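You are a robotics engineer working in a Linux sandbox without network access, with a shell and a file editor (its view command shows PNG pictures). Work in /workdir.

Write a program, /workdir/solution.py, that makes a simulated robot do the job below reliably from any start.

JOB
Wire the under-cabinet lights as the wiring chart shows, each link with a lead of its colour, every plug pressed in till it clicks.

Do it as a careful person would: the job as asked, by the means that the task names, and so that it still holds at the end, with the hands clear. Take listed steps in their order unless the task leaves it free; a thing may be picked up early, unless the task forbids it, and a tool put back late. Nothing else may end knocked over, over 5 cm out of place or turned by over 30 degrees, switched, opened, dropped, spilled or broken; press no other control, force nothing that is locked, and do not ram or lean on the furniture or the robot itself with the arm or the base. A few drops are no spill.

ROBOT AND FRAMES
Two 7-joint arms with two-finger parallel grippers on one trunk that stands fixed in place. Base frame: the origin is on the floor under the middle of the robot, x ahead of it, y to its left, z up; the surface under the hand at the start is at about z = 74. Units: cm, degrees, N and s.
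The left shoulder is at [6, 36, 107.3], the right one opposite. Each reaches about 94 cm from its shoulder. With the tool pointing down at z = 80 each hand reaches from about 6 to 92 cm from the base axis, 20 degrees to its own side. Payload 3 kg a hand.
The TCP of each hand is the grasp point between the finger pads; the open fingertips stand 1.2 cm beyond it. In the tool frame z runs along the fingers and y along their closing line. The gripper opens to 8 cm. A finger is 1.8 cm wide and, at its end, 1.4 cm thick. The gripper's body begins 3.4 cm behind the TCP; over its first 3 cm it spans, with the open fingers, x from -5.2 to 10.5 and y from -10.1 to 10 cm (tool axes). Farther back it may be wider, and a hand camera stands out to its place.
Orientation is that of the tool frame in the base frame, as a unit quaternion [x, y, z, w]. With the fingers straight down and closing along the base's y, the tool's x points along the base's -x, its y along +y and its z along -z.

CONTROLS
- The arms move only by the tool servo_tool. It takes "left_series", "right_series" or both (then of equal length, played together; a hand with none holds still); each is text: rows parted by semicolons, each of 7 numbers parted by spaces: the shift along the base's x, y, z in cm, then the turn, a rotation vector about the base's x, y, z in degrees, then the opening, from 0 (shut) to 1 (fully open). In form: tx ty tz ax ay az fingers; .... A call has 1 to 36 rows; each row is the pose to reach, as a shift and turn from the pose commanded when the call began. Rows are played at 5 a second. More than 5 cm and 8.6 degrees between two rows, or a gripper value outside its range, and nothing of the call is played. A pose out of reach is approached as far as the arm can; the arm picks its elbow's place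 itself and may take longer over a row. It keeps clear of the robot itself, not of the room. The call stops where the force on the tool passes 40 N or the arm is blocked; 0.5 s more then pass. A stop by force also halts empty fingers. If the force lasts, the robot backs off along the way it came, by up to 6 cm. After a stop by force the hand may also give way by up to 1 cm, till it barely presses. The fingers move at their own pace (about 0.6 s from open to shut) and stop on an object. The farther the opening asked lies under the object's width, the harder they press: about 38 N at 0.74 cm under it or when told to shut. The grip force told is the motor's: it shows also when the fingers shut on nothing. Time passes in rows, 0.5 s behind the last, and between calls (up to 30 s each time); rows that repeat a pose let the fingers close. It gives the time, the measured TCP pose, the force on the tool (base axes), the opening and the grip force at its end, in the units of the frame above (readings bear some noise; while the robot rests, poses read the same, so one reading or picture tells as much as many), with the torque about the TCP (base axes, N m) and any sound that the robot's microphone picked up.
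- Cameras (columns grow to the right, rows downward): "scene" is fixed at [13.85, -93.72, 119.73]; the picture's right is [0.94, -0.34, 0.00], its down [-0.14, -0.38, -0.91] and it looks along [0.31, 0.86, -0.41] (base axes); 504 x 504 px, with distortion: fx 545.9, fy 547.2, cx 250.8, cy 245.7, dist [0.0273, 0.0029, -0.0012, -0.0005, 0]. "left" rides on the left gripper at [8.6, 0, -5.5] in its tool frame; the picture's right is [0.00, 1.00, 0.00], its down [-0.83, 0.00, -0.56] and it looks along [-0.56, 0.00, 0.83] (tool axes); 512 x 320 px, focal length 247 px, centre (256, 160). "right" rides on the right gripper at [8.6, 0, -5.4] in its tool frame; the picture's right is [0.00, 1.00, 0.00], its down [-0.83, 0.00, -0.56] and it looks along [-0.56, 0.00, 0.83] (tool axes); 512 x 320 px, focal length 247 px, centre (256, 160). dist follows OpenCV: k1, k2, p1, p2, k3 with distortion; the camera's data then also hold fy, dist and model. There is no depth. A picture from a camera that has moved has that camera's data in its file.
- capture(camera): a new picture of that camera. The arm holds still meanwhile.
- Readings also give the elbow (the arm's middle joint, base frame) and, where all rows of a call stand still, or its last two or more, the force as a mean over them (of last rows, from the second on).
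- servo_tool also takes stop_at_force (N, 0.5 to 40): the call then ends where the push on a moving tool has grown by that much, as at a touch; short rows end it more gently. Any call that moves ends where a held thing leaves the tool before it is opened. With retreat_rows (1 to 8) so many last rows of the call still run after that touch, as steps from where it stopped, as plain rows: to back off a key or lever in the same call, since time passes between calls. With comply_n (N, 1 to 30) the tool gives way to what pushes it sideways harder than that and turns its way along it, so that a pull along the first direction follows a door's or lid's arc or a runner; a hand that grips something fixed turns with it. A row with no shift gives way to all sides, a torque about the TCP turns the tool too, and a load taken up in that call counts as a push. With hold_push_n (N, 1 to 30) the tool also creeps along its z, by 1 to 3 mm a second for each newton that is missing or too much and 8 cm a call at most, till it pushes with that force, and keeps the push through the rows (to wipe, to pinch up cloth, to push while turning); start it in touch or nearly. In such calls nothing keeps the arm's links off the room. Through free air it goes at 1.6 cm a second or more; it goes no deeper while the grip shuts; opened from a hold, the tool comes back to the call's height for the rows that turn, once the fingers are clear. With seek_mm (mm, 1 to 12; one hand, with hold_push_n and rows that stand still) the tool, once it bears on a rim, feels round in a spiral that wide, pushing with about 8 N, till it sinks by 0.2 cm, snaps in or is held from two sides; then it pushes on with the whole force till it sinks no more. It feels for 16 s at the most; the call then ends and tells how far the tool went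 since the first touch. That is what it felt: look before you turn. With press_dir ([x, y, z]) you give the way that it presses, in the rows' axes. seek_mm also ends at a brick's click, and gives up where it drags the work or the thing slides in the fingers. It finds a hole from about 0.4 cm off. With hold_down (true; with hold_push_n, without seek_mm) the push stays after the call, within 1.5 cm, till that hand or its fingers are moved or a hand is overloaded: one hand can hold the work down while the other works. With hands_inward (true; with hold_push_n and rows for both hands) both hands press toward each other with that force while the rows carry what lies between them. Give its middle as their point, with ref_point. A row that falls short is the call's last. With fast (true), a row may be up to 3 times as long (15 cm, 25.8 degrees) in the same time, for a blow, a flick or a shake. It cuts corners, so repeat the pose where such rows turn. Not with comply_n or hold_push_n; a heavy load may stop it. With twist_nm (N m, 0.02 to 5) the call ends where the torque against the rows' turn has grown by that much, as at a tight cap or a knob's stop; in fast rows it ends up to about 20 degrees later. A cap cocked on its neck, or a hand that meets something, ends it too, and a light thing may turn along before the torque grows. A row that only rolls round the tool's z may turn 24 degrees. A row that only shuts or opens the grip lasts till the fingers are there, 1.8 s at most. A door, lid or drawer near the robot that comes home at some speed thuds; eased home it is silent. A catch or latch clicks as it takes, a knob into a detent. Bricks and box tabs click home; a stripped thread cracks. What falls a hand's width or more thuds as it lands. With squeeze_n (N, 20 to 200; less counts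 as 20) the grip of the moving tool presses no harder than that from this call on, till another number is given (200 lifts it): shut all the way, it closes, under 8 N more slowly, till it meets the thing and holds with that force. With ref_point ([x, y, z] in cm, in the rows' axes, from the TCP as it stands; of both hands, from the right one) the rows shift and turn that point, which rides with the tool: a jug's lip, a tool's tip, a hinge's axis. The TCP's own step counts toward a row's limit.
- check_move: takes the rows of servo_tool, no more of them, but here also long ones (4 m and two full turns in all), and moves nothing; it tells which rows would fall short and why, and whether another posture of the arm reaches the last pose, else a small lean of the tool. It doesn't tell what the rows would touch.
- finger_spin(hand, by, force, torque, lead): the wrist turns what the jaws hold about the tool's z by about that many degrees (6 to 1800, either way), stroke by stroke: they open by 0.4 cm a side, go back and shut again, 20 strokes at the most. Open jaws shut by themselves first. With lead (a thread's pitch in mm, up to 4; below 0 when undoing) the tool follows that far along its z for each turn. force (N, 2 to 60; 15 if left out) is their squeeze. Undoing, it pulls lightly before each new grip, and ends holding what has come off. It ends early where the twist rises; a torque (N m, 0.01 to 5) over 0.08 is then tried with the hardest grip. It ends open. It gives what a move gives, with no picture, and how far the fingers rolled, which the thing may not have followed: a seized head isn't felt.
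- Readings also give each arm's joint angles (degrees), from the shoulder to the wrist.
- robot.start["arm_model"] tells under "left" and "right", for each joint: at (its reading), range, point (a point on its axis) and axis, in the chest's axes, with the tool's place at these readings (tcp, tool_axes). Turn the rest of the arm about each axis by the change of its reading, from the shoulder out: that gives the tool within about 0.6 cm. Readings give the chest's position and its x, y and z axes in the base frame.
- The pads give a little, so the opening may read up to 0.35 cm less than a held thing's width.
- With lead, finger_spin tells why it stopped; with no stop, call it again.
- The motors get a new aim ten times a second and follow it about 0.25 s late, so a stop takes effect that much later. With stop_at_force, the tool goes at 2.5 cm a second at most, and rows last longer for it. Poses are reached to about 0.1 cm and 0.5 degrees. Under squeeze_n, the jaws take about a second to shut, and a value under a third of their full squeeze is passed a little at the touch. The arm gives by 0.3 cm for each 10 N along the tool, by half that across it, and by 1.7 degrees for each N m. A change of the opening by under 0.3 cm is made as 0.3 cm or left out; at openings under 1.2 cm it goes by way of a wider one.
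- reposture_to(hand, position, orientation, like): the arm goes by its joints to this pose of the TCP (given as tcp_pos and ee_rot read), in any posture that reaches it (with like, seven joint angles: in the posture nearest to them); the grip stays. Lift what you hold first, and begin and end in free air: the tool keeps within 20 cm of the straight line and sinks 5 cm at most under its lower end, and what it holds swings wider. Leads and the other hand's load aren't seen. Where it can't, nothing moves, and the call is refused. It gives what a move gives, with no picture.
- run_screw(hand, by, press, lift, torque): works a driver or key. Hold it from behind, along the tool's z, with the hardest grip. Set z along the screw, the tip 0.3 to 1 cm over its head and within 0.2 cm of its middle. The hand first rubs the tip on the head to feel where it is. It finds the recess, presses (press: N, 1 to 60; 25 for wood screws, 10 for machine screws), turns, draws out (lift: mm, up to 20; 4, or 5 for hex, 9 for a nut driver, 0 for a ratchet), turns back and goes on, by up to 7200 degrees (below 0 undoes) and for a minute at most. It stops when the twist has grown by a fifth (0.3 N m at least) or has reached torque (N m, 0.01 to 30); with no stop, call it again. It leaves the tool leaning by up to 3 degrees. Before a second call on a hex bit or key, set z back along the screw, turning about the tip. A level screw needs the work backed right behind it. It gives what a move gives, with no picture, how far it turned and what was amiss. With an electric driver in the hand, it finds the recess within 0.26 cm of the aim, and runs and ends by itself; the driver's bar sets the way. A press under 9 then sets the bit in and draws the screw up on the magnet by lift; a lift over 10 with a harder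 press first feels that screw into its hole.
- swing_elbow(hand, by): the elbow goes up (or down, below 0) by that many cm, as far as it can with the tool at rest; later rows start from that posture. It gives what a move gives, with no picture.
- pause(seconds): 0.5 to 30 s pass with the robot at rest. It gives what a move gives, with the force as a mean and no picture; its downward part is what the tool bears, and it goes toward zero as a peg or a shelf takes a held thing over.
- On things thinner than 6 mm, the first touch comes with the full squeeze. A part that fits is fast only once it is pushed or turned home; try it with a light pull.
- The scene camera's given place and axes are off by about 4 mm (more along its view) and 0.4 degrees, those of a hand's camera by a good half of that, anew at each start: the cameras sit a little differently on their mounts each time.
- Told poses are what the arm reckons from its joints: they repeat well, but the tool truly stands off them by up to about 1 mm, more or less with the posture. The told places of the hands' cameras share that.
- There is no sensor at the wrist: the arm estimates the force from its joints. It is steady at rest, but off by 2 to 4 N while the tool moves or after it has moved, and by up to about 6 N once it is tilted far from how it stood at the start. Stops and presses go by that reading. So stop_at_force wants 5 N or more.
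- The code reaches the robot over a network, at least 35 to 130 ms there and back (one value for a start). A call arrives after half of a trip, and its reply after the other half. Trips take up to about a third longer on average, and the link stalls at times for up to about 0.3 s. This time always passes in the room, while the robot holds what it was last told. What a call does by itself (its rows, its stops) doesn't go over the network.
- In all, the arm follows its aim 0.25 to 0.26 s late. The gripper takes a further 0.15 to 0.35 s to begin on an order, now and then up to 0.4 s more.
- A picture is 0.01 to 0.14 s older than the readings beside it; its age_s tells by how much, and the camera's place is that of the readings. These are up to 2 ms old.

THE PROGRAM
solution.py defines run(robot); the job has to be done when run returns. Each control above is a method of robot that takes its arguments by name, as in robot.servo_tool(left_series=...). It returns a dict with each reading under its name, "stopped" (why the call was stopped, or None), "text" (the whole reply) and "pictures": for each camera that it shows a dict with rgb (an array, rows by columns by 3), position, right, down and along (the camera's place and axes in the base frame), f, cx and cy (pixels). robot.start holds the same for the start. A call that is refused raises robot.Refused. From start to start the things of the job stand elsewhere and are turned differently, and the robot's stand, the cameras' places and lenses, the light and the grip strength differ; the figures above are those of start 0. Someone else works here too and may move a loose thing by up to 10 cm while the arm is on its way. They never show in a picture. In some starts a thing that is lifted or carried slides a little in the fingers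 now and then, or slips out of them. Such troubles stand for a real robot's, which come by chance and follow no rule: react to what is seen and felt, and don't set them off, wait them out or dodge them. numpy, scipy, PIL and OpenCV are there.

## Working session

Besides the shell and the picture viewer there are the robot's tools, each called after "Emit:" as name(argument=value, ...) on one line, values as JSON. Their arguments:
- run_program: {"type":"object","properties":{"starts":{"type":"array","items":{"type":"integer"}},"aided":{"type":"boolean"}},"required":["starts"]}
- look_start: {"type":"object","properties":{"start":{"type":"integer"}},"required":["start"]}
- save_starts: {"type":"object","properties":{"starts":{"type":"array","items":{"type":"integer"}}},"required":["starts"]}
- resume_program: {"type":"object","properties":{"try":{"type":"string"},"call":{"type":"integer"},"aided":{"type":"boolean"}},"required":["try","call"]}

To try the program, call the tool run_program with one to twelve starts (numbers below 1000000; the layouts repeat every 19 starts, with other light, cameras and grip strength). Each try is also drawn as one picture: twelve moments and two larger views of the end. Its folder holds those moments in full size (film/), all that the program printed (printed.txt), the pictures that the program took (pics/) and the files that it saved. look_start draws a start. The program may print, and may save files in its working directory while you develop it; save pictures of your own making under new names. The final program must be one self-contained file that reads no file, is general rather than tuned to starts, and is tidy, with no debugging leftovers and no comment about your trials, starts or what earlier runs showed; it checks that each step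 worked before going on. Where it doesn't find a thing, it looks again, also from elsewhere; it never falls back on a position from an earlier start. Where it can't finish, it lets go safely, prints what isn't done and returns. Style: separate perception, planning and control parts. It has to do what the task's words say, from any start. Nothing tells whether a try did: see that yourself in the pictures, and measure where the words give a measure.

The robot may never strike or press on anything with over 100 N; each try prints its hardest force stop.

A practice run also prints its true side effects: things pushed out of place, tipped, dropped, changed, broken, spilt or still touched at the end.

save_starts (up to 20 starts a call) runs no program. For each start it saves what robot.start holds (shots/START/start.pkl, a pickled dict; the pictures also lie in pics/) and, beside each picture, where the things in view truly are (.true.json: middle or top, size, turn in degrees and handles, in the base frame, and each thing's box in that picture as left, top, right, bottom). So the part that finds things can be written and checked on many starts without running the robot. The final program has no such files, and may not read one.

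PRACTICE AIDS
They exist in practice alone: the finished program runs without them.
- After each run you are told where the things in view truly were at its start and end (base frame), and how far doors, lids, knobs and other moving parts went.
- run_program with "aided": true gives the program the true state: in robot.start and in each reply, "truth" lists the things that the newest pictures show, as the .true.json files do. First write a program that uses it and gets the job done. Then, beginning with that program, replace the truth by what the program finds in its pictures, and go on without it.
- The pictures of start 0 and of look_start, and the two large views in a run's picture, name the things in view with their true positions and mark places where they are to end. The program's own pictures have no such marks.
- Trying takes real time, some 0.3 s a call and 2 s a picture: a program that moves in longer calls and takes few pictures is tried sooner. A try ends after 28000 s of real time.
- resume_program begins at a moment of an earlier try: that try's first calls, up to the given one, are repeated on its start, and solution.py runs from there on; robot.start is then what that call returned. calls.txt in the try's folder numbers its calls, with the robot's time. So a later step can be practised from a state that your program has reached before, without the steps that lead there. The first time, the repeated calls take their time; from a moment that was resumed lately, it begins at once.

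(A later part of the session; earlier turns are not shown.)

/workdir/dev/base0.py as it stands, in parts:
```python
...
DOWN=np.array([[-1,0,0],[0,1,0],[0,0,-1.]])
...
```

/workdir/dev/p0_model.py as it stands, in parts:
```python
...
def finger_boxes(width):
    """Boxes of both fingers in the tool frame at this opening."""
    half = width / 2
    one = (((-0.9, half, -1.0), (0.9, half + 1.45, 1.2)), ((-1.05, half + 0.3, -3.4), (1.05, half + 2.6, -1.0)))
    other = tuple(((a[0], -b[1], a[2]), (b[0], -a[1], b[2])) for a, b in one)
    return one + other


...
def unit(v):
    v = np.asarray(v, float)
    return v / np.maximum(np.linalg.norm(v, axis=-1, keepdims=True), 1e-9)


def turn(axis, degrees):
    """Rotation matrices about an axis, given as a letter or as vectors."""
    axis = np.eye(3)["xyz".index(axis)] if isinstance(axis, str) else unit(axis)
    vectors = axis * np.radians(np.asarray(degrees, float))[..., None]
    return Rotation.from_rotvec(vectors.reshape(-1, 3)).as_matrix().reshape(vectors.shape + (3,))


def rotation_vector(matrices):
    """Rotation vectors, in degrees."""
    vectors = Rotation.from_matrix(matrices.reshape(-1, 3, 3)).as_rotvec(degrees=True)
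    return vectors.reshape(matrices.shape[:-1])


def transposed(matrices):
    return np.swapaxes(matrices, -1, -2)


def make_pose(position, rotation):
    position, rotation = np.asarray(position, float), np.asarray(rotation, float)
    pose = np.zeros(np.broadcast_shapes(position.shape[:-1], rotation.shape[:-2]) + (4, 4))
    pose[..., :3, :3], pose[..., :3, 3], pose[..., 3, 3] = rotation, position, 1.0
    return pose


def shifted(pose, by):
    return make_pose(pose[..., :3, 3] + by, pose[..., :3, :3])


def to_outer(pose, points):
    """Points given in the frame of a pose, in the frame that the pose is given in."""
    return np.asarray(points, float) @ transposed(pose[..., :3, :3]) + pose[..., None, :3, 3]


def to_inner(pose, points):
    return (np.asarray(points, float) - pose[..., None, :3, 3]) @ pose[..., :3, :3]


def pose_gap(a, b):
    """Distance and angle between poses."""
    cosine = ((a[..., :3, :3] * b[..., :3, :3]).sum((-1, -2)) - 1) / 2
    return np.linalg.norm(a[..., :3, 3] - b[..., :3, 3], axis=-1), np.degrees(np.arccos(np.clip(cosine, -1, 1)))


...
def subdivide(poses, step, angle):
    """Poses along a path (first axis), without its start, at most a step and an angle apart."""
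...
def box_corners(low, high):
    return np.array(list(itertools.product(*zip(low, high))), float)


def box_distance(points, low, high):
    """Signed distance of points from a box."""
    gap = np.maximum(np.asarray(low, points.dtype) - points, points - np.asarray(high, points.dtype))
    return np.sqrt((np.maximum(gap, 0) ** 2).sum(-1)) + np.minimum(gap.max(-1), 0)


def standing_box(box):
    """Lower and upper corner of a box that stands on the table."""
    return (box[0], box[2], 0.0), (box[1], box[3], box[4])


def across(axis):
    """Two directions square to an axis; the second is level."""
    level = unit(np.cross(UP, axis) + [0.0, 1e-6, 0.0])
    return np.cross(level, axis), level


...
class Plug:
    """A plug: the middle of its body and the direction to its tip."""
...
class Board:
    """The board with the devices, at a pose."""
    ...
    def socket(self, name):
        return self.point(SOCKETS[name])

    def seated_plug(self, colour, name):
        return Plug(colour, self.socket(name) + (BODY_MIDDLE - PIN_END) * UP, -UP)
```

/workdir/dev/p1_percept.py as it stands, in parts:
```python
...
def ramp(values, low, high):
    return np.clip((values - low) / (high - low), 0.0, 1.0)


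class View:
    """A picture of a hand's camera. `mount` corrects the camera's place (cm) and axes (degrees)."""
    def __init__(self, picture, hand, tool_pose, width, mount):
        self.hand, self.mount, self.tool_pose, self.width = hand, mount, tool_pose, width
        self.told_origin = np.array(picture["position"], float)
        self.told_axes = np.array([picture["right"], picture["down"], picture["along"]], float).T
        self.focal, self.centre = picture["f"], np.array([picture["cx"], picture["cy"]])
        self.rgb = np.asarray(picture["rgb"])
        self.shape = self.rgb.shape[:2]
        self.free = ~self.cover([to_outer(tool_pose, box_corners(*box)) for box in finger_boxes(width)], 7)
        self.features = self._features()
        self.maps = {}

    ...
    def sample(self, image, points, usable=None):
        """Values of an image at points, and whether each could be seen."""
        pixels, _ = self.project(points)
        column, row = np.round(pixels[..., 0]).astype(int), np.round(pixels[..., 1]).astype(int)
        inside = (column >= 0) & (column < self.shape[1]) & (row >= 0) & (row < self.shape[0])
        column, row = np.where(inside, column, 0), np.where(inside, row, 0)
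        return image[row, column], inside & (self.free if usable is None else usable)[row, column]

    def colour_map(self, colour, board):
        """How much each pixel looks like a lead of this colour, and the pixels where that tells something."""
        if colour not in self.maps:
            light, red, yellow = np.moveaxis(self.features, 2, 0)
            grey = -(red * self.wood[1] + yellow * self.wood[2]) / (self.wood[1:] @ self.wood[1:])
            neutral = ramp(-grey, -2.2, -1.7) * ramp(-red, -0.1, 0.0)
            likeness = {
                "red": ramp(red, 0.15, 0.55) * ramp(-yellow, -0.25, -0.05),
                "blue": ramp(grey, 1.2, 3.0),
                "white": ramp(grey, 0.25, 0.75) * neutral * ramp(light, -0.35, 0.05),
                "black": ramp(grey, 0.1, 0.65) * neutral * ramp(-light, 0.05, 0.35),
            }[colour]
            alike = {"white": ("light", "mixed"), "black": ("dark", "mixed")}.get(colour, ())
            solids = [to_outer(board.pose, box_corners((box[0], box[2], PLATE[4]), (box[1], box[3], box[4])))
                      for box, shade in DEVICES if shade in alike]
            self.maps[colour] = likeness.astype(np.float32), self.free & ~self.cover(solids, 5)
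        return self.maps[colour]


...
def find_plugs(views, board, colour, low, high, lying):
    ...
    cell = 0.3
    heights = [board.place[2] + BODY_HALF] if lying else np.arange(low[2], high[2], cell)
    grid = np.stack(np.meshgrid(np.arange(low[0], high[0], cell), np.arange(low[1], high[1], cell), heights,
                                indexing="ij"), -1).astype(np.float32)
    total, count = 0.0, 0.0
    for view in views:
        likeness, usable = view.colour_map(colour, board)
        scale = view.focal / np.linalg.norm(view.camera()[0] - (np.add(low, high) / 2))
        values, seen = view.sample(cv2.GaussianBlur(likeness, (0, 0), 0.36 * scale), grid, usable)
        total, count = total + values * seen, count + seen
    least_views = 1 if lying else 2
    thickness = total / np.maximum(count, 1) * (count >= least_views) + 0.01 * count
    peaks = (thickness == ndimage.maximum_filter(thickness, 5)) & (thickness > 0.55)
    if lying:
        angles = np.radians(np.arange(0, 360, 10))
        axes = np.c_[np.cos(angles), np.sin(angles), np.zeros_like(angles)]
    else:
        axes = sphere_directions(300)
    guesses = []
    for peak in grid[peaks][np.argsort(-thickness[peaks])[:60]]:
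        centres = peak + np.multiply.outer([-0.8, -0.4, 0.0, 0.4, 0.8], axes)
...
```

View /workdir/tmp/v.png

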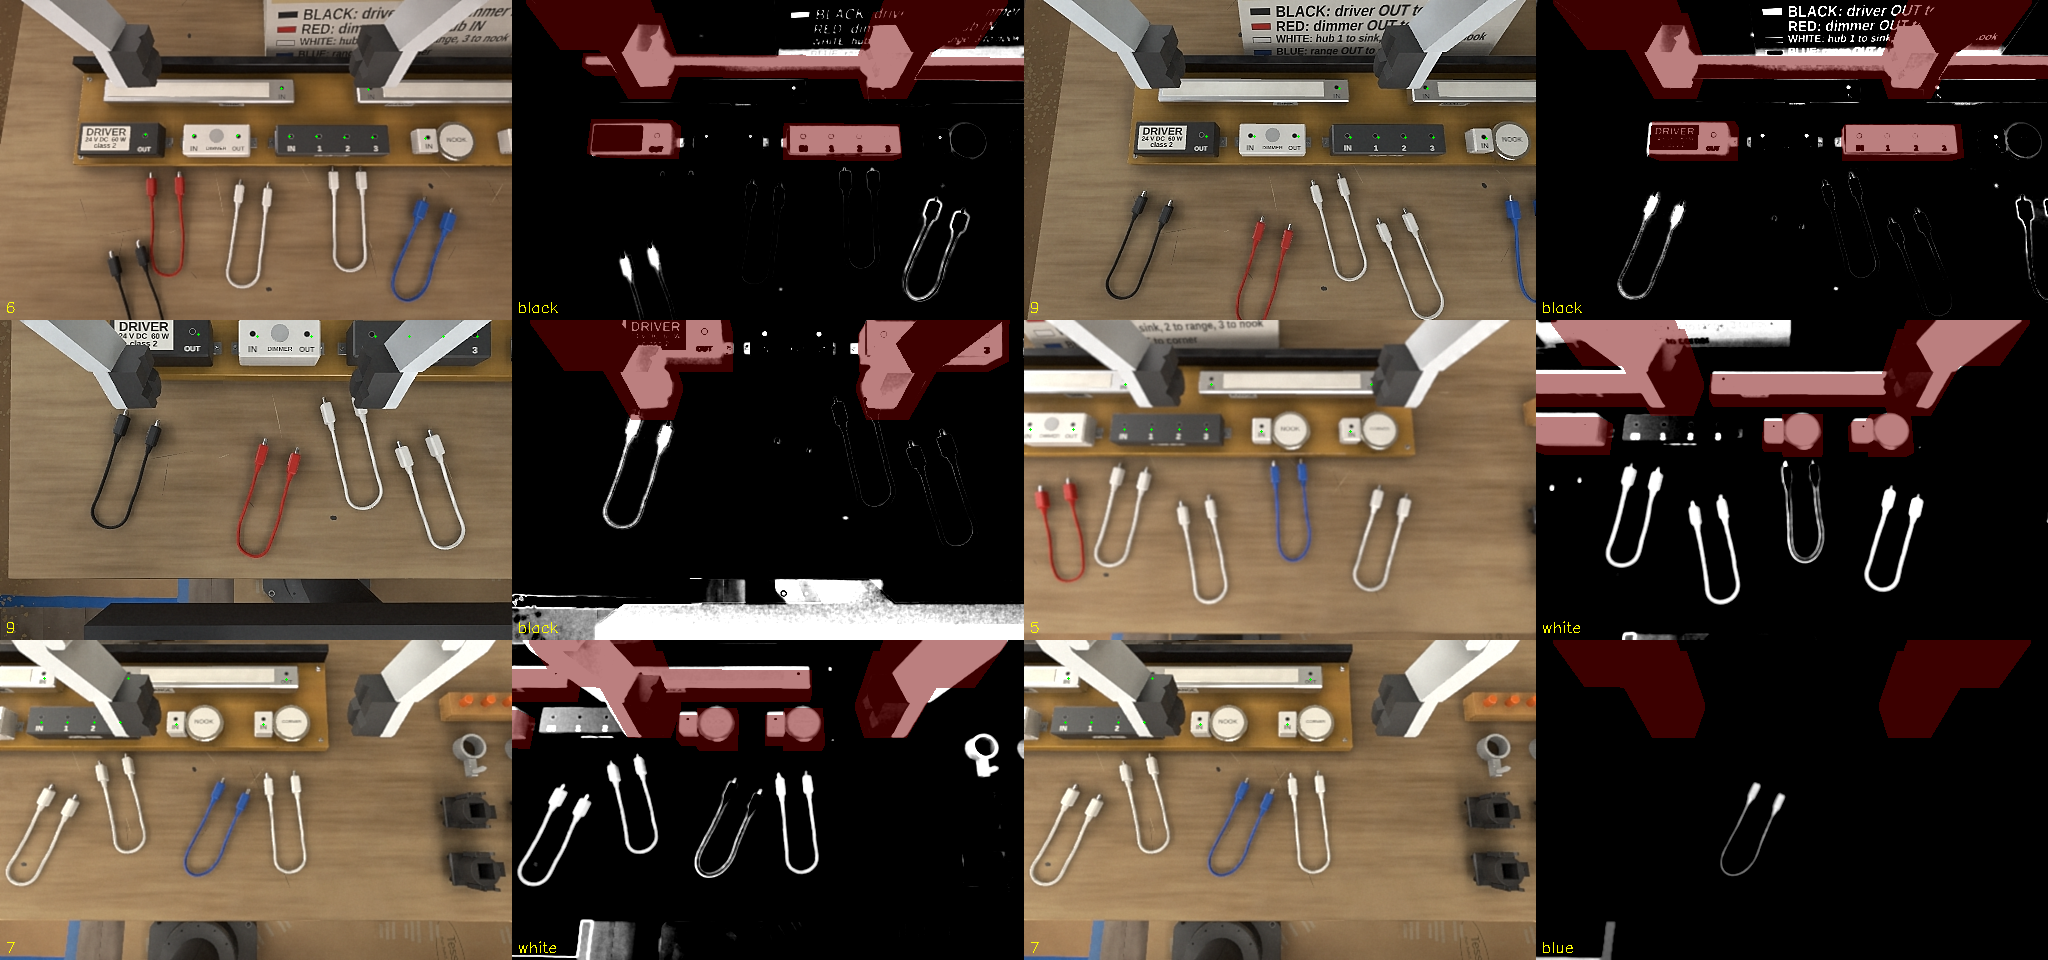

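```bash
cd /workdir; python - <<'E'
import re
s=open('dev/p1_percept.py').read()
s=s.replace("""        values, seen = view.sample(cv2.GaussianBlur(likeness, (0, 0), 0.36 * scale), grid, usable)
""","""        blobs = cv2.GaussianBlur(likeness, (0, 0), 0.36 * scale) - 0.6 * cv2.GaussianBlur(likeness, (0, 0), 1.5 * scale)
        values, seen = view.sample(blobs, grid, usable)
""").replace("(thickness > 0.55)","(thickness > 0.4)").replace("for box in finger_boxes(width)], 7)","for box in finger_boxes(width)], 11)")
s=s.replace("ramp(light, -0.35, 0.05)","ramp(light, -0.25, 0.1)")
open('dev/p1_percept.py','w').write(s)
E
cat > dev/p2_plan.py <<'E'
# ======================================================================================================
# Planning
# ======================================================================================================

CAMERA_IN_TOOL, CAMERA_PITCH = np.array([8.6, 0.0, -5.45]), 56.0
GATE_Z, CARRY_Z = TABLE_Z + 32.0, TABLE_Z + 22.0
GRIP_BACK = 3.1
APPROACH_WIDTH, RELEASE_WIDTH = 2.8, 2.1
INFEASIBLE = 1e3


def edge_points(boxes, spacing):
    """Points along the edges of boxes."""
    points = []
    for low, high in boxes:
        for a, b in itertools.combinations(box_corners(low, high), 2):
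            if np.count_nonzero(a != b) == 1:
                points.append(np.linspace(a, b, 1 + int(np.ceil(np.linalg.norm(a - b) / spacing))))
    return np.unique(np.round(np.concatenate(points), 2), axis=0)


def cord_between(one, other):
    """The likely run of the cord between two plugs: a smooth curve of the cord's length."""
    a, b, share = one.at(RELIEF_END), other.at(RELIEF_END), np.linspace(0, 1, 26)[:, None]
    for reach in np.arange(2.0, 18.0, 0.5):
        curve = ((1 - share) ** 3 * a + 3 * share * (1 - share) ** 2 * (a - reach * one.axis)
                 + 3 * share ** 2 * (1 - share) * (b - reach * other.axis) + share ** 3 * b)
        if np.linalg.norm(np.diff(curve, axis=0), axis=1).sum() > CORD_LENGTH - 2:
            break
    return curve


class Obstacles:
    """The table, the board and the chart, with plugs (to be kept clear of) and cords (which may be brushed)."""

    def __init__(self, board, plugs=(), cords=()):
        self.board = board
        self.boxes = [standing_box(box) for box in (PLATE, KNOB, *(box for box, _ in DEVICES))]
        corners = np.concatenate([box_corners(*box)[1::2] for box in self.boxes])
        spheres = [np.c_[to_outer(board.pose, corners), np.zeros(len(corners))]]
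        spheres += [np.c_[plug.at([0.4, 1.5, 2.3, 3.1, 4.3]), [0.3, 0.75, 0.75, 0.75, 0.35]] for plug in plugs]
        self.spheres = np.concatenate(spheres)
        self.cords = np.concatenate([np.full((1, 3), 1e3), *cords])

    def distance(self, points):
        """Distance of points from the table, the board and the chart."""
        local = to_inner(self.board.pose, points).astype(np.float32)
        x, y, z = np.moveaxis(local, -1, 0)
        lean = np.radians(CHART_LEAN)
        chart = np.maximum.reduce([(CHART_FOOT - x) * np.cos(lean) + z * np.sin(lean), z - CHART_TOP,
                                   np.abs(y) - CHART_HALF_WIDTH])
        distance = np.minimum(z, chart)
        near = (z < 13) & (x > -8)
        distance[near] = np.minimum.reduce([distance[near]] + [box_distance(local[near], *b) for b in self.boxes])
        return distance

    @staticmethod
    def _from_hand(poses, width, points, radii):
        """Distances of the hand at poses from those of the spheres that lie near any of them."""
        places = poses[..., :3, 3].reshape(-1, 3)
        near = box_distance(points, places.min(0), places.max(0)) < 18
        near[0] = True
        local = to_inner(poses, points[near]).astype(np.float32)
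        boxes = HAND_BOXES + finger_boxes(width)
        return np.minimum.reduce([box_distance(local, *box) for box in boxes]) - radii[near]

    def clearance(self, poses, width):
        """Least gap between the hand at these poses and the firm things."""
        outline = np.concatenate([edge_points(HAND_BOXES, 1.5), edge_points(finger_boxes(width), 1.2)])
        to_things = self._from_hand(poses, width, self.spheres[:, :3], self.spheres[:, 3]).min(-1)
        return np.minimum(self.distance(to_outer(poses, outline)).min(-1), to_things)

    def brush(self, poses, width):
        """How far the hand at these poses would push cords aside."""
        gaps = self._from_hand(poses, width, self.cords, np.full(len(self.cords), CORD_RADIUS + 0.5))
        return np.sqrt((np.minimum(gaps, 0) ** 2).sum(-1))


class Arm:
    """The kinematics of one arm, for many postures at once."""

    def __init__(self, model, chest):
        self.zero = np.array(model["at"], float)
        self.low, self.high = np.array(model["range"], float).T
        self.points = to_outer(chest, model["point"])
        self.axes = unit(np.array(model["axis"], float) @ chest[:3, :3].T)
        self.tool = chest @ make_pose(model["tcp"], Rotation.from_matrix(np.array(model["tool_axes"]).T).as_matrix())

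    def forward(self, joints):
        """The tool's poses, and the points and axes of the joints."""
        rotation, shift = np.tile(np.eye(3), (len(joints), 1, 1)), np.zeros((len(joints), 3))
        points, axes = [], []
        for point, axis, angle in zip(self.points, self.axes, np.radians(joints - self.zero).T):
            points.append(rotation @ point + shift)
            axes.append(rotation @ axis)
            cross = np.cross(np.eye(3), axis)
            rotation = rotation @ (np.eye(3) + np.multiply.outer(np.sin(angle), cross)
                                   + np.multiply.outer(1 - np.cos(angle), cross @ cross))
            shift = points[-1] - rotation @ point
        return make_pose(shift, rotation) @ self.tool, np.stack(points, 1), np.stack(axes, 1)

    def solve(self, joints, targets, rounds, centring):
        """Postures near the given ones that reach the targets, drawn a little toward the joints' middles."""
        middle, half = (self.low + self.high) / 2, (self.high - self.low) / 2
        for left in range(rounds, 0, -1):
            tool, points, axes = self.forward(joints)
            error = np.c_[(targets[:, :3, 3] - tool[:, :3, 3]) / 25,
                          np.radians(rotation_vector(targets[:, :3, :3] @ transposed(tool[:, :3, :3])))]
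            error /= np.maximum(1, np.linalg.norm(error, axis=1, keepdims=True) / 0.5)
            jacobian = np.concatenate([np.cross(axes, tool[:, None, :3, 3] - points) / 25, axes], 2)
            wish = -centring * (left > 1) * ((joints - middle) / half) ** 3
            error -= (wish[:, None] @ jacobian)[:, 0]
            weights = np.linalg.solve(transposed(jacobian) @ jacobian + 1e-3 * np.eye(6), error[..., None])
            joints = np.clip(joints + np.degrees(wish + (jacobian @ weights)[..., 0]), self.low, self.high)
        return joints

    def strain(self, joints, targets, obstacles):
        """The cost of postures: for nearness to the joints' ends and to things, or for missing the targets."""
        tool, points, _ = self.forward(joints)
        distance, angle = pose_gap(tool, targets)
        margin = np.minimum(joints - self.low, self.high - joints)
        elbow, wrist = points[:, 3], points[:, 5]
        links = np.stack([tool[:, :3, 3] - 15 * tool[:, :3, 2], tool[:, :3, 3] - 22 * tool[:, :3, 2], wrist,
                          0.65 * wrist + 0.35 * elbow, 0.35 * wrist + 0.65 * elbow, elbow], 1)
        to_things = obstacles.distance(links).min(1) - 6.5
        to_column = box_distance(links, self.points[1] - [0, 0, 40], self.points[1]).min(1) - 16
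        cost = ((1 - np.minimum(margin, 30) / 30) ** 2).sum(1)
        cost += (1 - np.minimum(np.minimum(to_things, to_column), 5) / 5) ** 2
        missed = (distance > 0.5) | (angle > 2) | (margin.min(1) < 2) | (to_things < 0) | (to_column < 0)
        return cost + INFEASIBLE * missed

    def postures_for(self, paths, obstacles, seeds=10):
        """For each path (second axis; the first runs along it) the best posture to begin it in, and its cost."""
        count = paths.shape[1]
        paths = np.repeat(paths, seeds, axis=1)
        random = np.random.default_rng(0)
        spread = random.uniform(-1, 1, (count * seeds, 7)) * [70, 40, 70, 40, 160, 40, 150]
        first = self.solve(np.clip([0, 10, 0, 115, 0, 50, -45] + spread, self.low, self.high), paths[0], 30, 0.3)
        cost = self.strain(first, paths[0], obstacles)
        alive = np.flatnonzero(cost < INFEASIBLE)
        joints = first[alive]
        for targets in subdivide(paths, 7.0, 15.0):
            if not len(alive):
                break
            before, joints = joints, self.solve(joints, targets[alive], 3, 0.05)
            whirl = (np.abs(joints - before)[:, :6].max(1) / 40) ** 2
            cost[alive] = np.maximum(cost[alive], self.strain(joints, targets[alive], obstacles) + whirl)
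            alive, joints = alive[cost[alive] < INFEASIBLE], joints[cost[alive] < INFEASIBLE]
        best = cost.reshape(count, seeds).argmin(1) + seeds * np.arange(count)
        return first[best], cost[best]


def viewpoint(target, azimuth, elevation, distance):
    """The tool's pose at which its camera looks at a target; at azimuth 0 it looks from the robot's side."""
    rotation = turn("z", azimuth) @ turn("y", elevation - CAMERA_PITCH) @ DOWN
    along = turn("z", azimuth) @ turn("y", elevation) @ [1.0, 0.0, 0.0]
    return make_pose(np.asarray(target) - distance * along - rotation @ CAMERA_IN_TOOL, rotation)


def gate_over(poses):
    """Poses high over these, where the arm is free to change its posture."""
    place = poses[..., :3, 3]
    return make_pose(np.stack([np.clip(place[..., 0], 44, 58), place[..., 1], np.maximum(place[..., 2], GATE_Z)], -1),
                     poses[..., :3, :3])


def plug_frames(tip, axis, rolls):
    """Frames at a plug's tip: z along the plug, y the way the fingers close, rolled from level by these angles."""
    return make_pose(tip, np.c_[np.array(across(axis)).T, axis] @ turn("z", rolls))


def grip_pose(slant, offset):
    """The tool in a plug's frame: slanted against the plug (above 0 with the camera on the pin's side)."""
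    slant = np.asarray(slant, float)
    return make_pose(np.stack(np.broadcast_arrays(np.sign(slant) * offset, 0.0, -GRIP_BACK), -1), turn("y", -slant))


def backed_off(frames, tools, distance):
    """Tool poses drawn back from plugs, half along the fingers and half square to the plug."""
    back = -tools[..., :3, 2]
    square = unit(back - frames[..., :3, 2] * (back * frames[..., :3, 2]).sum(-1, keepdims=True))
    return shifted(tools, distance * unit(back + square))


def twisting(starts, ends, long_way, count):
    """Poses from starts to ends, in which the fingers swing the short way and the hand rolls either way."""
    z0, z1 = starts[..., :3, 2], ends[..., :3, 2]
    pivot, swing = np.cross(z0, z1), np.degrees(np.arccos(np.clip((z0 * z1).sum(-1), -1, 1)))
    rest = transposed(turn(pivot, swing) @ starts[..., :3, :3]) @ ends[..., :3, :3]
    roll = np.degrees(np.arctan2(rest[..., 1, 0], rest[..., 0, 0]))
    roll = roll - 360 * np.sign(roll) * long_way
    return [make_pose(starts[..., :3, 3] * (1 - share) + ends[..., :3, 3] * share,
                      turn(pivot, swing * share) @ starts[..., :3, :3] @ turn("z", roll * share))
            for share in np.arange(1, count + 1) / count]


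def crowding(clearance, least, ample):
    """The cost of a gap: nothing when it is ample, infeasible under the least."""
    return (1 - ramp(clearance, least, ample)) ** 2 + INFEASIBLE * (clearance < least)


@dataclass
class Transfer:
    """A way to bring a plug over a socket."""
    hand: str
    cost: float
    joints: np.ndarray      # the posture at the gate
    gate: np.ndarray
    hover: np.ndarray
    frame: np.ndarray       # the plug's frame
    grip: np.ndarray        # the tool in the plug's frame
    carry: np.ndarray       # poses from the grasp to over the socket


LIFT_OVER_SOCKET = 1.0
TUNE = dict(yaw=45.0, drag=6.0, drag_dir=0.0)


class Planner:
    """Chooses the arm, the grasp, the way and the hand's bearing at the socket."""

    def __init__(self, arms):
        self.arms = arms

    def tour(self, hand, poses, obstacles):
        """The gate and the posture in which to begin a round of viewpoints; None where it is out of reach."""
        path = np.array([gate_over(poses[0]), *poses])
        joints, cost = self.arms[hand].postures_for(path[:, None], obstacles, seeds=40)
        return (path[0], joints[0]) if cost[0] < INFEASIBLE else None

    @staticmethod
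    def grasps(plug, obstacles):
        """The plug's frames, the grips' slants and offsets, and their costs."""
        if plug.lying:
            options = itertools.product((0, 180), (40, 46, 55, 65, 75, -58, -65, -75), (0.93,))
        else:
            options = itertools.product(range(0, 360, 15), (34, 42, 50, 60, 72, -34, -42, -50, -60, -72), (0.3, 0.9))
        roll, slant, offset = np.array(list(options), float).T
        frames = plug_frames(plug.at(0), plug.axis, roll)
        tools = frames @ grip_pose(slant, offset)
        cost = crowding(obstacles.clearance(tools, APPROACH_WIDTH), 0.0, 0.8) + 0.5 * offset
        good = cost < INFEASIBLE
        frames, tools, slant, offset, cost = frames[good], tools[good], slant[good], offset[good], cost[good]
        if good.any():
            way_in = np.array([backed_off(frames, tools, distance) for distance in (1.5, 3.5, 6.0, 9.0)])
            cost += crowding(obstacles.clearance(way_in, APPROACH_WIDTH).min(0), 0.3, 1.5)
            cost += 0.5 * obstacles.brush(np.array([tools, *way_in]), APPROACH_WIDTH).max(0)
        return frames, slant, offset, cost

    @staticmethod
    def insertions(socket, slant, offset, obstacles):
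        """The frames of a plug over the socket for each bearing, and their costs for this grip."""
        frames = plug_frames(socket + LIFT_OVER_SOCKET * UP, -UP, np.arange(0, 360, 10.0))
        over = frames @ grip_pose(slant, offset)
        home = shifted(over, -(LIFT_OVER_SOCKET + PIN_END) * UP)
        cost = crowding(obstacles.clearance(home, RELEASE_WIDTH), 0.2, 1.2)
        cost += crowding(obstacles.clearance(backed_off(frames, home, 4.0), RELEASE_WIDTH), 0.3, 1.5)
        return frames, cost + 0.15 * obstacles.brush(home, RELEASE_WIDTH)

    def transfers(self, plug, socket, at_plug, at_socket, partner_side=None, hands=HANDS):
        """Ways to bring a plug over a socket, best first. `partner_side` is where a loose lead's other plug lies."""
        frames, slant, offset, grasp_cost = self.grasps(plug, at_plug)
        board_front = -at_plug.board.pose[:3, 0]
        pairs, by_grip = [], {}
        for k in np.flatnonzero(grasp_cost < INFEASIBLE):
            key = (slant[k], offset[k])
            if key not in by_grip:
                by_grip[key] = self.insertions(socket, *key, at_socket)
            ends, cost = by_grip[key]
            hand_side = ends[:, :3, 0] * np.sign(slant[k])
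            cost = cost + grasp_cost[k] + 0.6 * (1 - hand_side @ board_front) + (abs(slant[k]) / 70) ** 4
            if partner_side is None:
                cost = cost + (pose_gap(frames[k], ends)[1] / 130) ** 2
            else:
                arch = ends[:, :3, 1] * np.sign(frames[k, :3, 1] @ partner_side)
                cost = cost + 4 * (arch @ board_front - np.sin(np.radians(TUNE['yaw']))) ** 2
            pairs += [(cost[j], k, ends[j]) for j in np.argsort(cost)[:12] if cost[j] < INFEASIBLE]
        pairs = sorted(pairs, key=lambda pair: pair[0])[:36]
        if not pairs:
            return []
        ways = (0, 1) if partner_side is not None else (0,)
        cost, index, ends, long_way = (np.array(column) for column in
                                       zip(*(pair + (way,) for pair in pairs for way in ways)))
        grips = grip_pose(slant[index], offset[index])
        grasp, over = frames[index] @ grips, ends @ grips
        hover = backed_off(frames[index], grasp, 9.0)
        if partner_side is None:
            carry = self._tethered_way(grasp, over, at_socket)
        else:
            carry = self._loose_way(grasp, over, long_way, board_front)
        cost += crowding(at_socket.clearance(np.array(subdivide(carry[:-1], 4.0, 20.0)), 1.3).min(0), 0.4, 1.5)
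        paths = np.array([gate_over(hover), hover, grasp, *carry, shifted(over, -3.0 * UP)])
        found = []
        for hand in hands:
            joints, strain = self.arms[hand].postures_for(paths, at_socket)
            found += [Transfer(hand, cost[k] + strain[k], joints[k], paths[0, k], hover[k], frames[index[k]], grips[k],
                               carry[:, k]) for k in np.flatnonzero(cost + strain < INFEASIBLE)]
        return sorted(found, key=lambda transfer: transfer.cost)

    @staticmethod
    def _at_height(poses, height):
        return shifted(poses, np.multiply.outer(height - poses[..., 2, 3], UP))

    def _loose_way(self, grasp, over, long_way, board_front):
        """Up, round and down in front of the board, so that the lead's other plug trails onto the table there."""
        away = turn("z", TUNE['drag_dir']) @ board_front
        ahead = shifted(over, TUNE['drag'] * away + 1.0 * UP)
        lifted, staged = self._at_height(grasp, CARRY_Z), self._at_height(ahead, CARRY_Z)
        return np.array([shifted(grasp, 2.0 * UP), lifted, *twisting(lifted, staged, long_way, 6), ahead,
                         shifted(over, 1.0 * UP), over])

    def _tethered_way(self, grasp, over, obstacles):
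        """Up over the seated plugs, across and down."""
        height = obstacles.board.place[2] + 12.0
        lifted, staged = self._at_height(grasp, height - 2.0), self._at_height(over, height)
        return np.array([shifted(grasp, 2.0 * UP), lifted, *twisting(lifted, staged, 0, 4), over])


E
cat > dev/p3_control.py <<'E'
# ======================================================================================================
# Control
# ======================================================================================================

FULL_WIDTH = 8.0


class Setback(Exception):
    """A step did not work out."""


class Rig:
    """The robot's controls, in terms of poses, with its newest readings."""

    def __init__(self, robot):
        self.robot, self.readings = robot, dict(robot.start)
        self.mounts = {hand: np.zeros(6) for hand in HANDS}
        self.opening = {hand: FULL_WIDTH for hand in HANDS}
        self.sounds = []

    def call(self, control, **arguments):
        try:
            reply = getattr(self.robot, control)(**arguments)
        except self.robot.Refused as refusal:
            raise Setback(f"{control} was refused: {refusal}") from None
        self.readings.update(reply)
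        self.sounds += [line for line in reply["text"].splitlines() if line.startswith("heard")]
        return reply

    def heard(self, sound, since):
        return any(sound in line for line in self.sounds[since:])

    def pose(self, hand):
        return make_pose(self.readings[hand + "_tcp_pos"],
                         Rotation.from_quat(self.readings[hand + "_ee_rot"]).as_matrix())

    def width(self, hand):
        return self.readings[hand + "_gripper_width"]

    def arms(self):
        chest = make_pose(self.readings["chest position"], np.array(self.readings["chest axes"]).T)
        return {hand: Arm(self.robot.start["arm_model"][hand], chest) for hand in HANDS}

    def view(self, hand):
        picture = self.call("capture", camera=hand)["pictures"][hand]
        return View(picture, hand, self.pose(hand), self.width(hand), self.mounts[hand])

    def series(self, hand, poses):
        """The rows that lead the hand through poses, as an argument of servo_tool."""
        start, poses = self.pose(hand), np.array(poses)
        rows = np.c_[poses[:, :3, 3] - start[:3, 3], rotation_vector(poses[:, :3, :3] @ start[:3, :3].T),
                     np.full(len(poses), self.opening[hand] / FULL_WIDTH)]
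        return {hand + "_series": ";".join(" ".join(f"{value:.3f}" for value in row) for row in rows)}

    def in_reach(self, hand, poses):
        """Whether the arm can follow a path from where it stands."""
        poses = subdivide([self.pose(hand), *poses], 40.0, 50.0)
        return "every row is in reach" in self.robot.check_move(**self.series(hand, poses))["text"]

    def follow(self, hand, poses, step=4.0, angle=7.5, **options):
        """Move through poses. Gives why the move was stopped, or None."""
        rows = subdivide([self.pose(hand), *poses], step, angle)
        while rows:
            turned = pose_gap(self.pose(hand), np.array(rows[:36]))[1]
            count = max(1, int(np.argmax(np.r_[turned, 180] > 150)))
            part, rows = subdivide([self.pose(hand), rows[0]], 4.8, 8.3) + rows[1:count], rows[count:]
            part, rows = part[:36], part[36:] + rows
            stopped = self.call("servo_tool", **self.series(hand, part), **options)["stopped"]
            if stopped:
                return stopped
        return None

    def go(self, hand, poses, **options):
        """Move through poses, which must succeed."""
        stopped = self.follow(hand, poses, **options)
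        distance, angle = pose_gap(self.pose(hand), poses[-1])
        if stopped or distance > 1.0 or angle > 4.0:
            raise Setback(f"the {hand} hand did not arrive: {stopped or 'it fell short'}")

    def stay(self, hand, rows, **options):
        return self.call("servo_tool", **self.series(hand, [self.pose(hand)] * rows), **options)

    def set_fingers(self, hand, width):
        self.opening[hand] = width
        self.stay(hand, 4)

    def reposture(self, hand, pose, joints):
        self.call("reposture_to", hand=hand, position=pose[:3, 3].tolist(),
                  orientation=Rotation.from_matrix(pose[:3, :3]).as_quat().tolist(), like=list(map(float, joints)))
        if pose_gap(self.pose(hand), pose)[0] > 1.5:
            raise Setback(f"the {hand} arm did not reach its new posture")


E
cat > dev/rec.py <<'E'
# ---- development recorder (never part of the final program)
import pickle as _pk, time as _tm
class Rec:
    def __init__(s,robot):
        s._r=robot; s.start=robot.start; s.Refused=robot.Refused; s.log=[]; s.f=open('trace.txt','w'); s.t0=_tm.time(); s.truth=robot.start.get('truth'); s.n=0
    def note(s,*a): print(*a,file=s.f,flush=True)
    def __getattr__(s,name):
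        fn=getattr(s._r,name)
        def call(**kw):
            short={k:(('%d rows'%(v.count(';')+1)) if k.endswith('_series') else (np.round(v,1).tolist() if isinstance(v,list) else v)) for k,v in kw.items()}
            try: o=fn(**kw)
            except s.Refused as e:
                s.note('  REFUSED',name,short,e); raise
            s.n+=1
            h=kw.get('hand') or kw.get('camera') or ('left' if 'left_series' in kw else 'right')
            if o.get('truth'): s.truth=o['truth']
            extra=[l for l in o['text'].split('\n') if l.startswith(('heard','the ')) or name=='check_move']
            if name=='check_move': s.note('  %d'%s.n,name,short,o['text'][:300].replace('\n',' | '))
            else: s.note('  %d'%s.n,name,short,'t=%.0f/%.0f'%(o['time_s'],_tm.time()-s.t0),o.get(h+'_tcp_pos'),'w',o.get(h+'_gripper_width'),'F',o.get(h+'_contact_force'),'q',np.round(o.get(h+'_joint angles',[0])).astype(int).tolist(),'STOP '+o['stopped'] if o.get('stopped') else '',*extra)
            if name=='capture':
                p=dict(o['pictures'][kw['camera']]); 
                s.log.append((str(s.n),kw['camera'],p,{k:v for k,v in o.items() if k not in('pictures','text')}))
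            return o
        return call
    def save(s):
        for e in s.log:
            if not isinstance(e[2]['rgb'],bytes): e[2]['rgb']=cv2.imencode('.png',np.asarray(e[2]['rgb']))[1].tobytes()
        _pk.dump(s.log,open('log.pkl','wb'))
E
cat > tmp/t3.py <<'E'
exec(open('/workdir/dev/load.py').read())
s=pickle.load(open('shots/0/start.pkl','rb'))
chest=make_pose(s['chest position'],np.array(s['chest axes']).T)
arms={h:Arm(s['arm_model'][h],chest) for h in HANDS}
L=pickle.load(open('runs/005_start0/log.pkl','rb'))
for e in L[:10:3]:
    st=e[3]
    for h in HANDS:
        T=arms[h].forward(np.array([st[h+'_joint angles']]))[0][0]
        print(h,st[h+'_joint angles'],T[:3,3]-st[h+'_tcp_pos'],pose_gap(T,make_pose(st[h+'_tcp_pos'],Rotation.from_quat(st[h+'_ee_rot']).as_matrix()))[1].round(2))
pl=Planner(arms)
for bx,by,px,py,an,sock in [(49.8,-9.2,39.8,-5,-31,'hub 2'),(49.8,-9.2,37.2,25,36,'driver OUT'),(65,-4,61,-24,0,'corner IN'),(50,11,33,35,10,'driver OUT')]:
    b=Board(bx,by,74,0); a=turn('z',an)@[1,0,0]
    p=Plug('white',np.array([px,py,74.65]),a)
    ob=Obstacles(b)
    for side in (1,-1):
        t=time.time(); T=pl.transfers(p,b.socket(sock),ob,ob,side*np.cross(UP,a))
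        print(sock,side,len(T),'%.1fs'%(time.time()-t))
        for x in T[:2]: print('   ',x.hand,'%.2f'%x.cost,x.joints.round(),'grip z',x.grip[:3,2],'end z',x.carry[-1][:3,2])
b=Board(49.8,-9.2,74,0)
p=Plug('white',np.array([47.8,-16.8,75.8]),unit([-.7,0,-.7])); sp=b.seated_plug('white','hub 2')
for sock in('range IN','hub 3'):
    t=time.time(); T=pl.transfers(p,b.socket(sock),Obstacles(b,[sp],[cord_between(sp,p)[:-2]]),Obstacles(b,[sp]))
    print(sock,len(T),'%.1fs'%(time.time()-t))
    for x in T[:4]: print('   ',x.hand,'%.2f'%x.cost,x.joints.round(),'grip z',x.grip[:3,2],'grasp z',x.hover[:3,2],'end z',x.carry[-1][:3,2])
E
python tmp/t3.py
```

```text
left [7.4, 1.0, 19.8, 145.9, 71.2, 28.6, -116.0] [ 0.01 -0.02 -0.  ] 0.11
right [2.4, -8.1, 18.8, 156.7, -136.2, 22.1, -195.1] [-0.03 -0.01 -0.04] 0.03
left [7.4, 1.0, 19.8, 145.9, 71.3, 28.6, -116.0] [ 0.01 -0.   -0.01] 0.07
right [-115.3, -28.8, 140.7, 129.0, -150.9, 7.3, -175.3] [0.04 0.04 0.01] 0.16
left [7.4, 1.0, 19.8, 145.9, 71.2, 28.7, -116.0] [-0.05 -0.08  0.  ] 0.14
right [-109.4, -26.7, 136.7, 133.4, -149.3, 9.6, -175.3] [-0.12  0.02 -0.04] 0.14
left [7.4, 1.0, 19.8, 145.9, 71.2, 28.7, -116.0] [-0.03 -0.08  0.  ] 0.14
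right [-65.7, -10.6, 98.1, 153.9, -129.0, 15.7, -197.4] [-0.06  0.03 -0.01] 0.1
hub 2 1 61 1.2s
    right 1.92 [-32. -48.  80. 138.  -2.  41. -99.] grip z [-0.64  0.    0.77] end z [ 0.49 -0.41 -0.77]
    right 2.03 [-31. -45.  79. 138.  -7.  42. -95.] grip z [-0.64  0.    0.77] end z [ 0.41 -0.49 -0.77]
hub 2 -1 23 1.2s
    left 2.46 [ 142.   63. -102.  136.   79.   51.  -32.] grip z [0.85 0.   0.53] end z [ 0.65  0.55 -0.53]
    left 2.57 [ 143.   49. -102.  133.   62.   47.  -24.] grip z [0.91 0.   0.42] end z [ 0.69  0.58 -0.42]
driver OUT 1 33 1.1s
    right 2.19 [ 86.  18. -29. 110.  -9.  25.  31.] grip z [0.85 0.   0.53] end z [ 0.65 -0.55 -0.53]
    right 2.27 [ -72.  -24.  123.  120.  -29.    0. -125.] grip z [-0.64  0.    0.77] end z [ 0.49 -0.41 -0.77]
driver OUT -1 36 1.1s
    right 2.00 [  8.  22.  52. 112. -90.  28. -90.] grip z [-0.64  0.    0.77] end z [ 0.49  0.41 -0.77]
    right 2.01 [  9.  22.  51. 112. -89.  27. -90.] grip z [-0.64  0.    0.77] end z [ 0.41  0.49 -0.77]
corner IN 1 21 1.0s
    right 2.38 [-61. -44.  75. 140.  65.  34. -29.] grip z [0.85 0.   0.53] end z [ 0.65 -0.55 -0.53]
    right 2.60 [ 19. -11.  -6. 141. -15.  26.  25.] grip z [0.91 0.   0.42] end z [ 0.69 -0.58 -0.42]
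corner IN -1 23 1.0s
    right 2.38 [-61. -44.  75. 140.  65.  34. -29.] grip z [0.85 0.   0.53] end z [ 0.65  0.55 -0.53]
    right 2.44 [ -95.   44.  111.  147. -107.   42.  -91.] grip z [-0.64  0.    0.77] end z [ 0.41  0.49 -0.77]
driver OUT 1 0 0.9s
driver OUT -1 31 1.0s
    right 1.92 [ 51.  38.  24.  78. -72.  58. -86.] grip z [-0.64  0.    0.77] end z [ 0.49  0.41 -0.77]
    right 1.99 [ 51.  38.  25.  78. -72.  58. -86.] grip z [-0.64  0.    0.77] end z [ 0.41  0.49 -0.77]
range IN 59 1.0s
    left 1.30 [  68.   26.  -21.   84.   18.   79. -137.] grip z [0.56 0.   0.83] grasp z [-0.19  0.   -0.98] end z [ 0.55 -0.1  -0.83]
    left 1.31 [  14.   33.   49.   85.  -15.   79. -117.] grip z [0.56 0.   0.83] grasp z [-0.19  0.   -0.98] end z [ 0.55  0.1  -0.83]
    left 1.33 [   6.   40.   62.   84.  -25.   81. -112.] grip z [0.56 0.   0.83] grasp z [-0.19  0.   -0.98] end z [ 0.53  0.19 -0.83]
    left 1.34 [  37.   26.   17.   85.    1.   77. -127.] grip z [0.56 0.   0.83] grasp z [-0.19  0.   -0.98] end z [ 0.53 -0.19 -0.83]
hub 3 55 1.0s
    left 1.15 [ 72.  18. -19.  98.   2.  62.  53.] grip z [-0.77  0.    0.64] grasp z [ 0.09  0.   -1.  ] end z [ 0.75  0.13 -0.64]
    left 1.17 [ 79.  18. -27.  99.   5.  62.  51.] grip z [-0.77  0.    0.64] grasp z [ 0.09  0.   -1.  ] end z [ 0.77  0.   -0.64]
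    left 1.27 [ 77.  18. -25.  99.   4.  62.  52.] grip z [-0.77  0.    0.64] grasp z [ 0.09  0.   -1.  ] end z [ 0.72  0.26 -0.64]
    left 1.27 [ 81.  31. -30.  80.   5.  79.  62.] grip z [-0.77  0.    0.64] grasp z [ 0.07  0.2  -0.98] end z [ 0.77  0.   -0.64]
```

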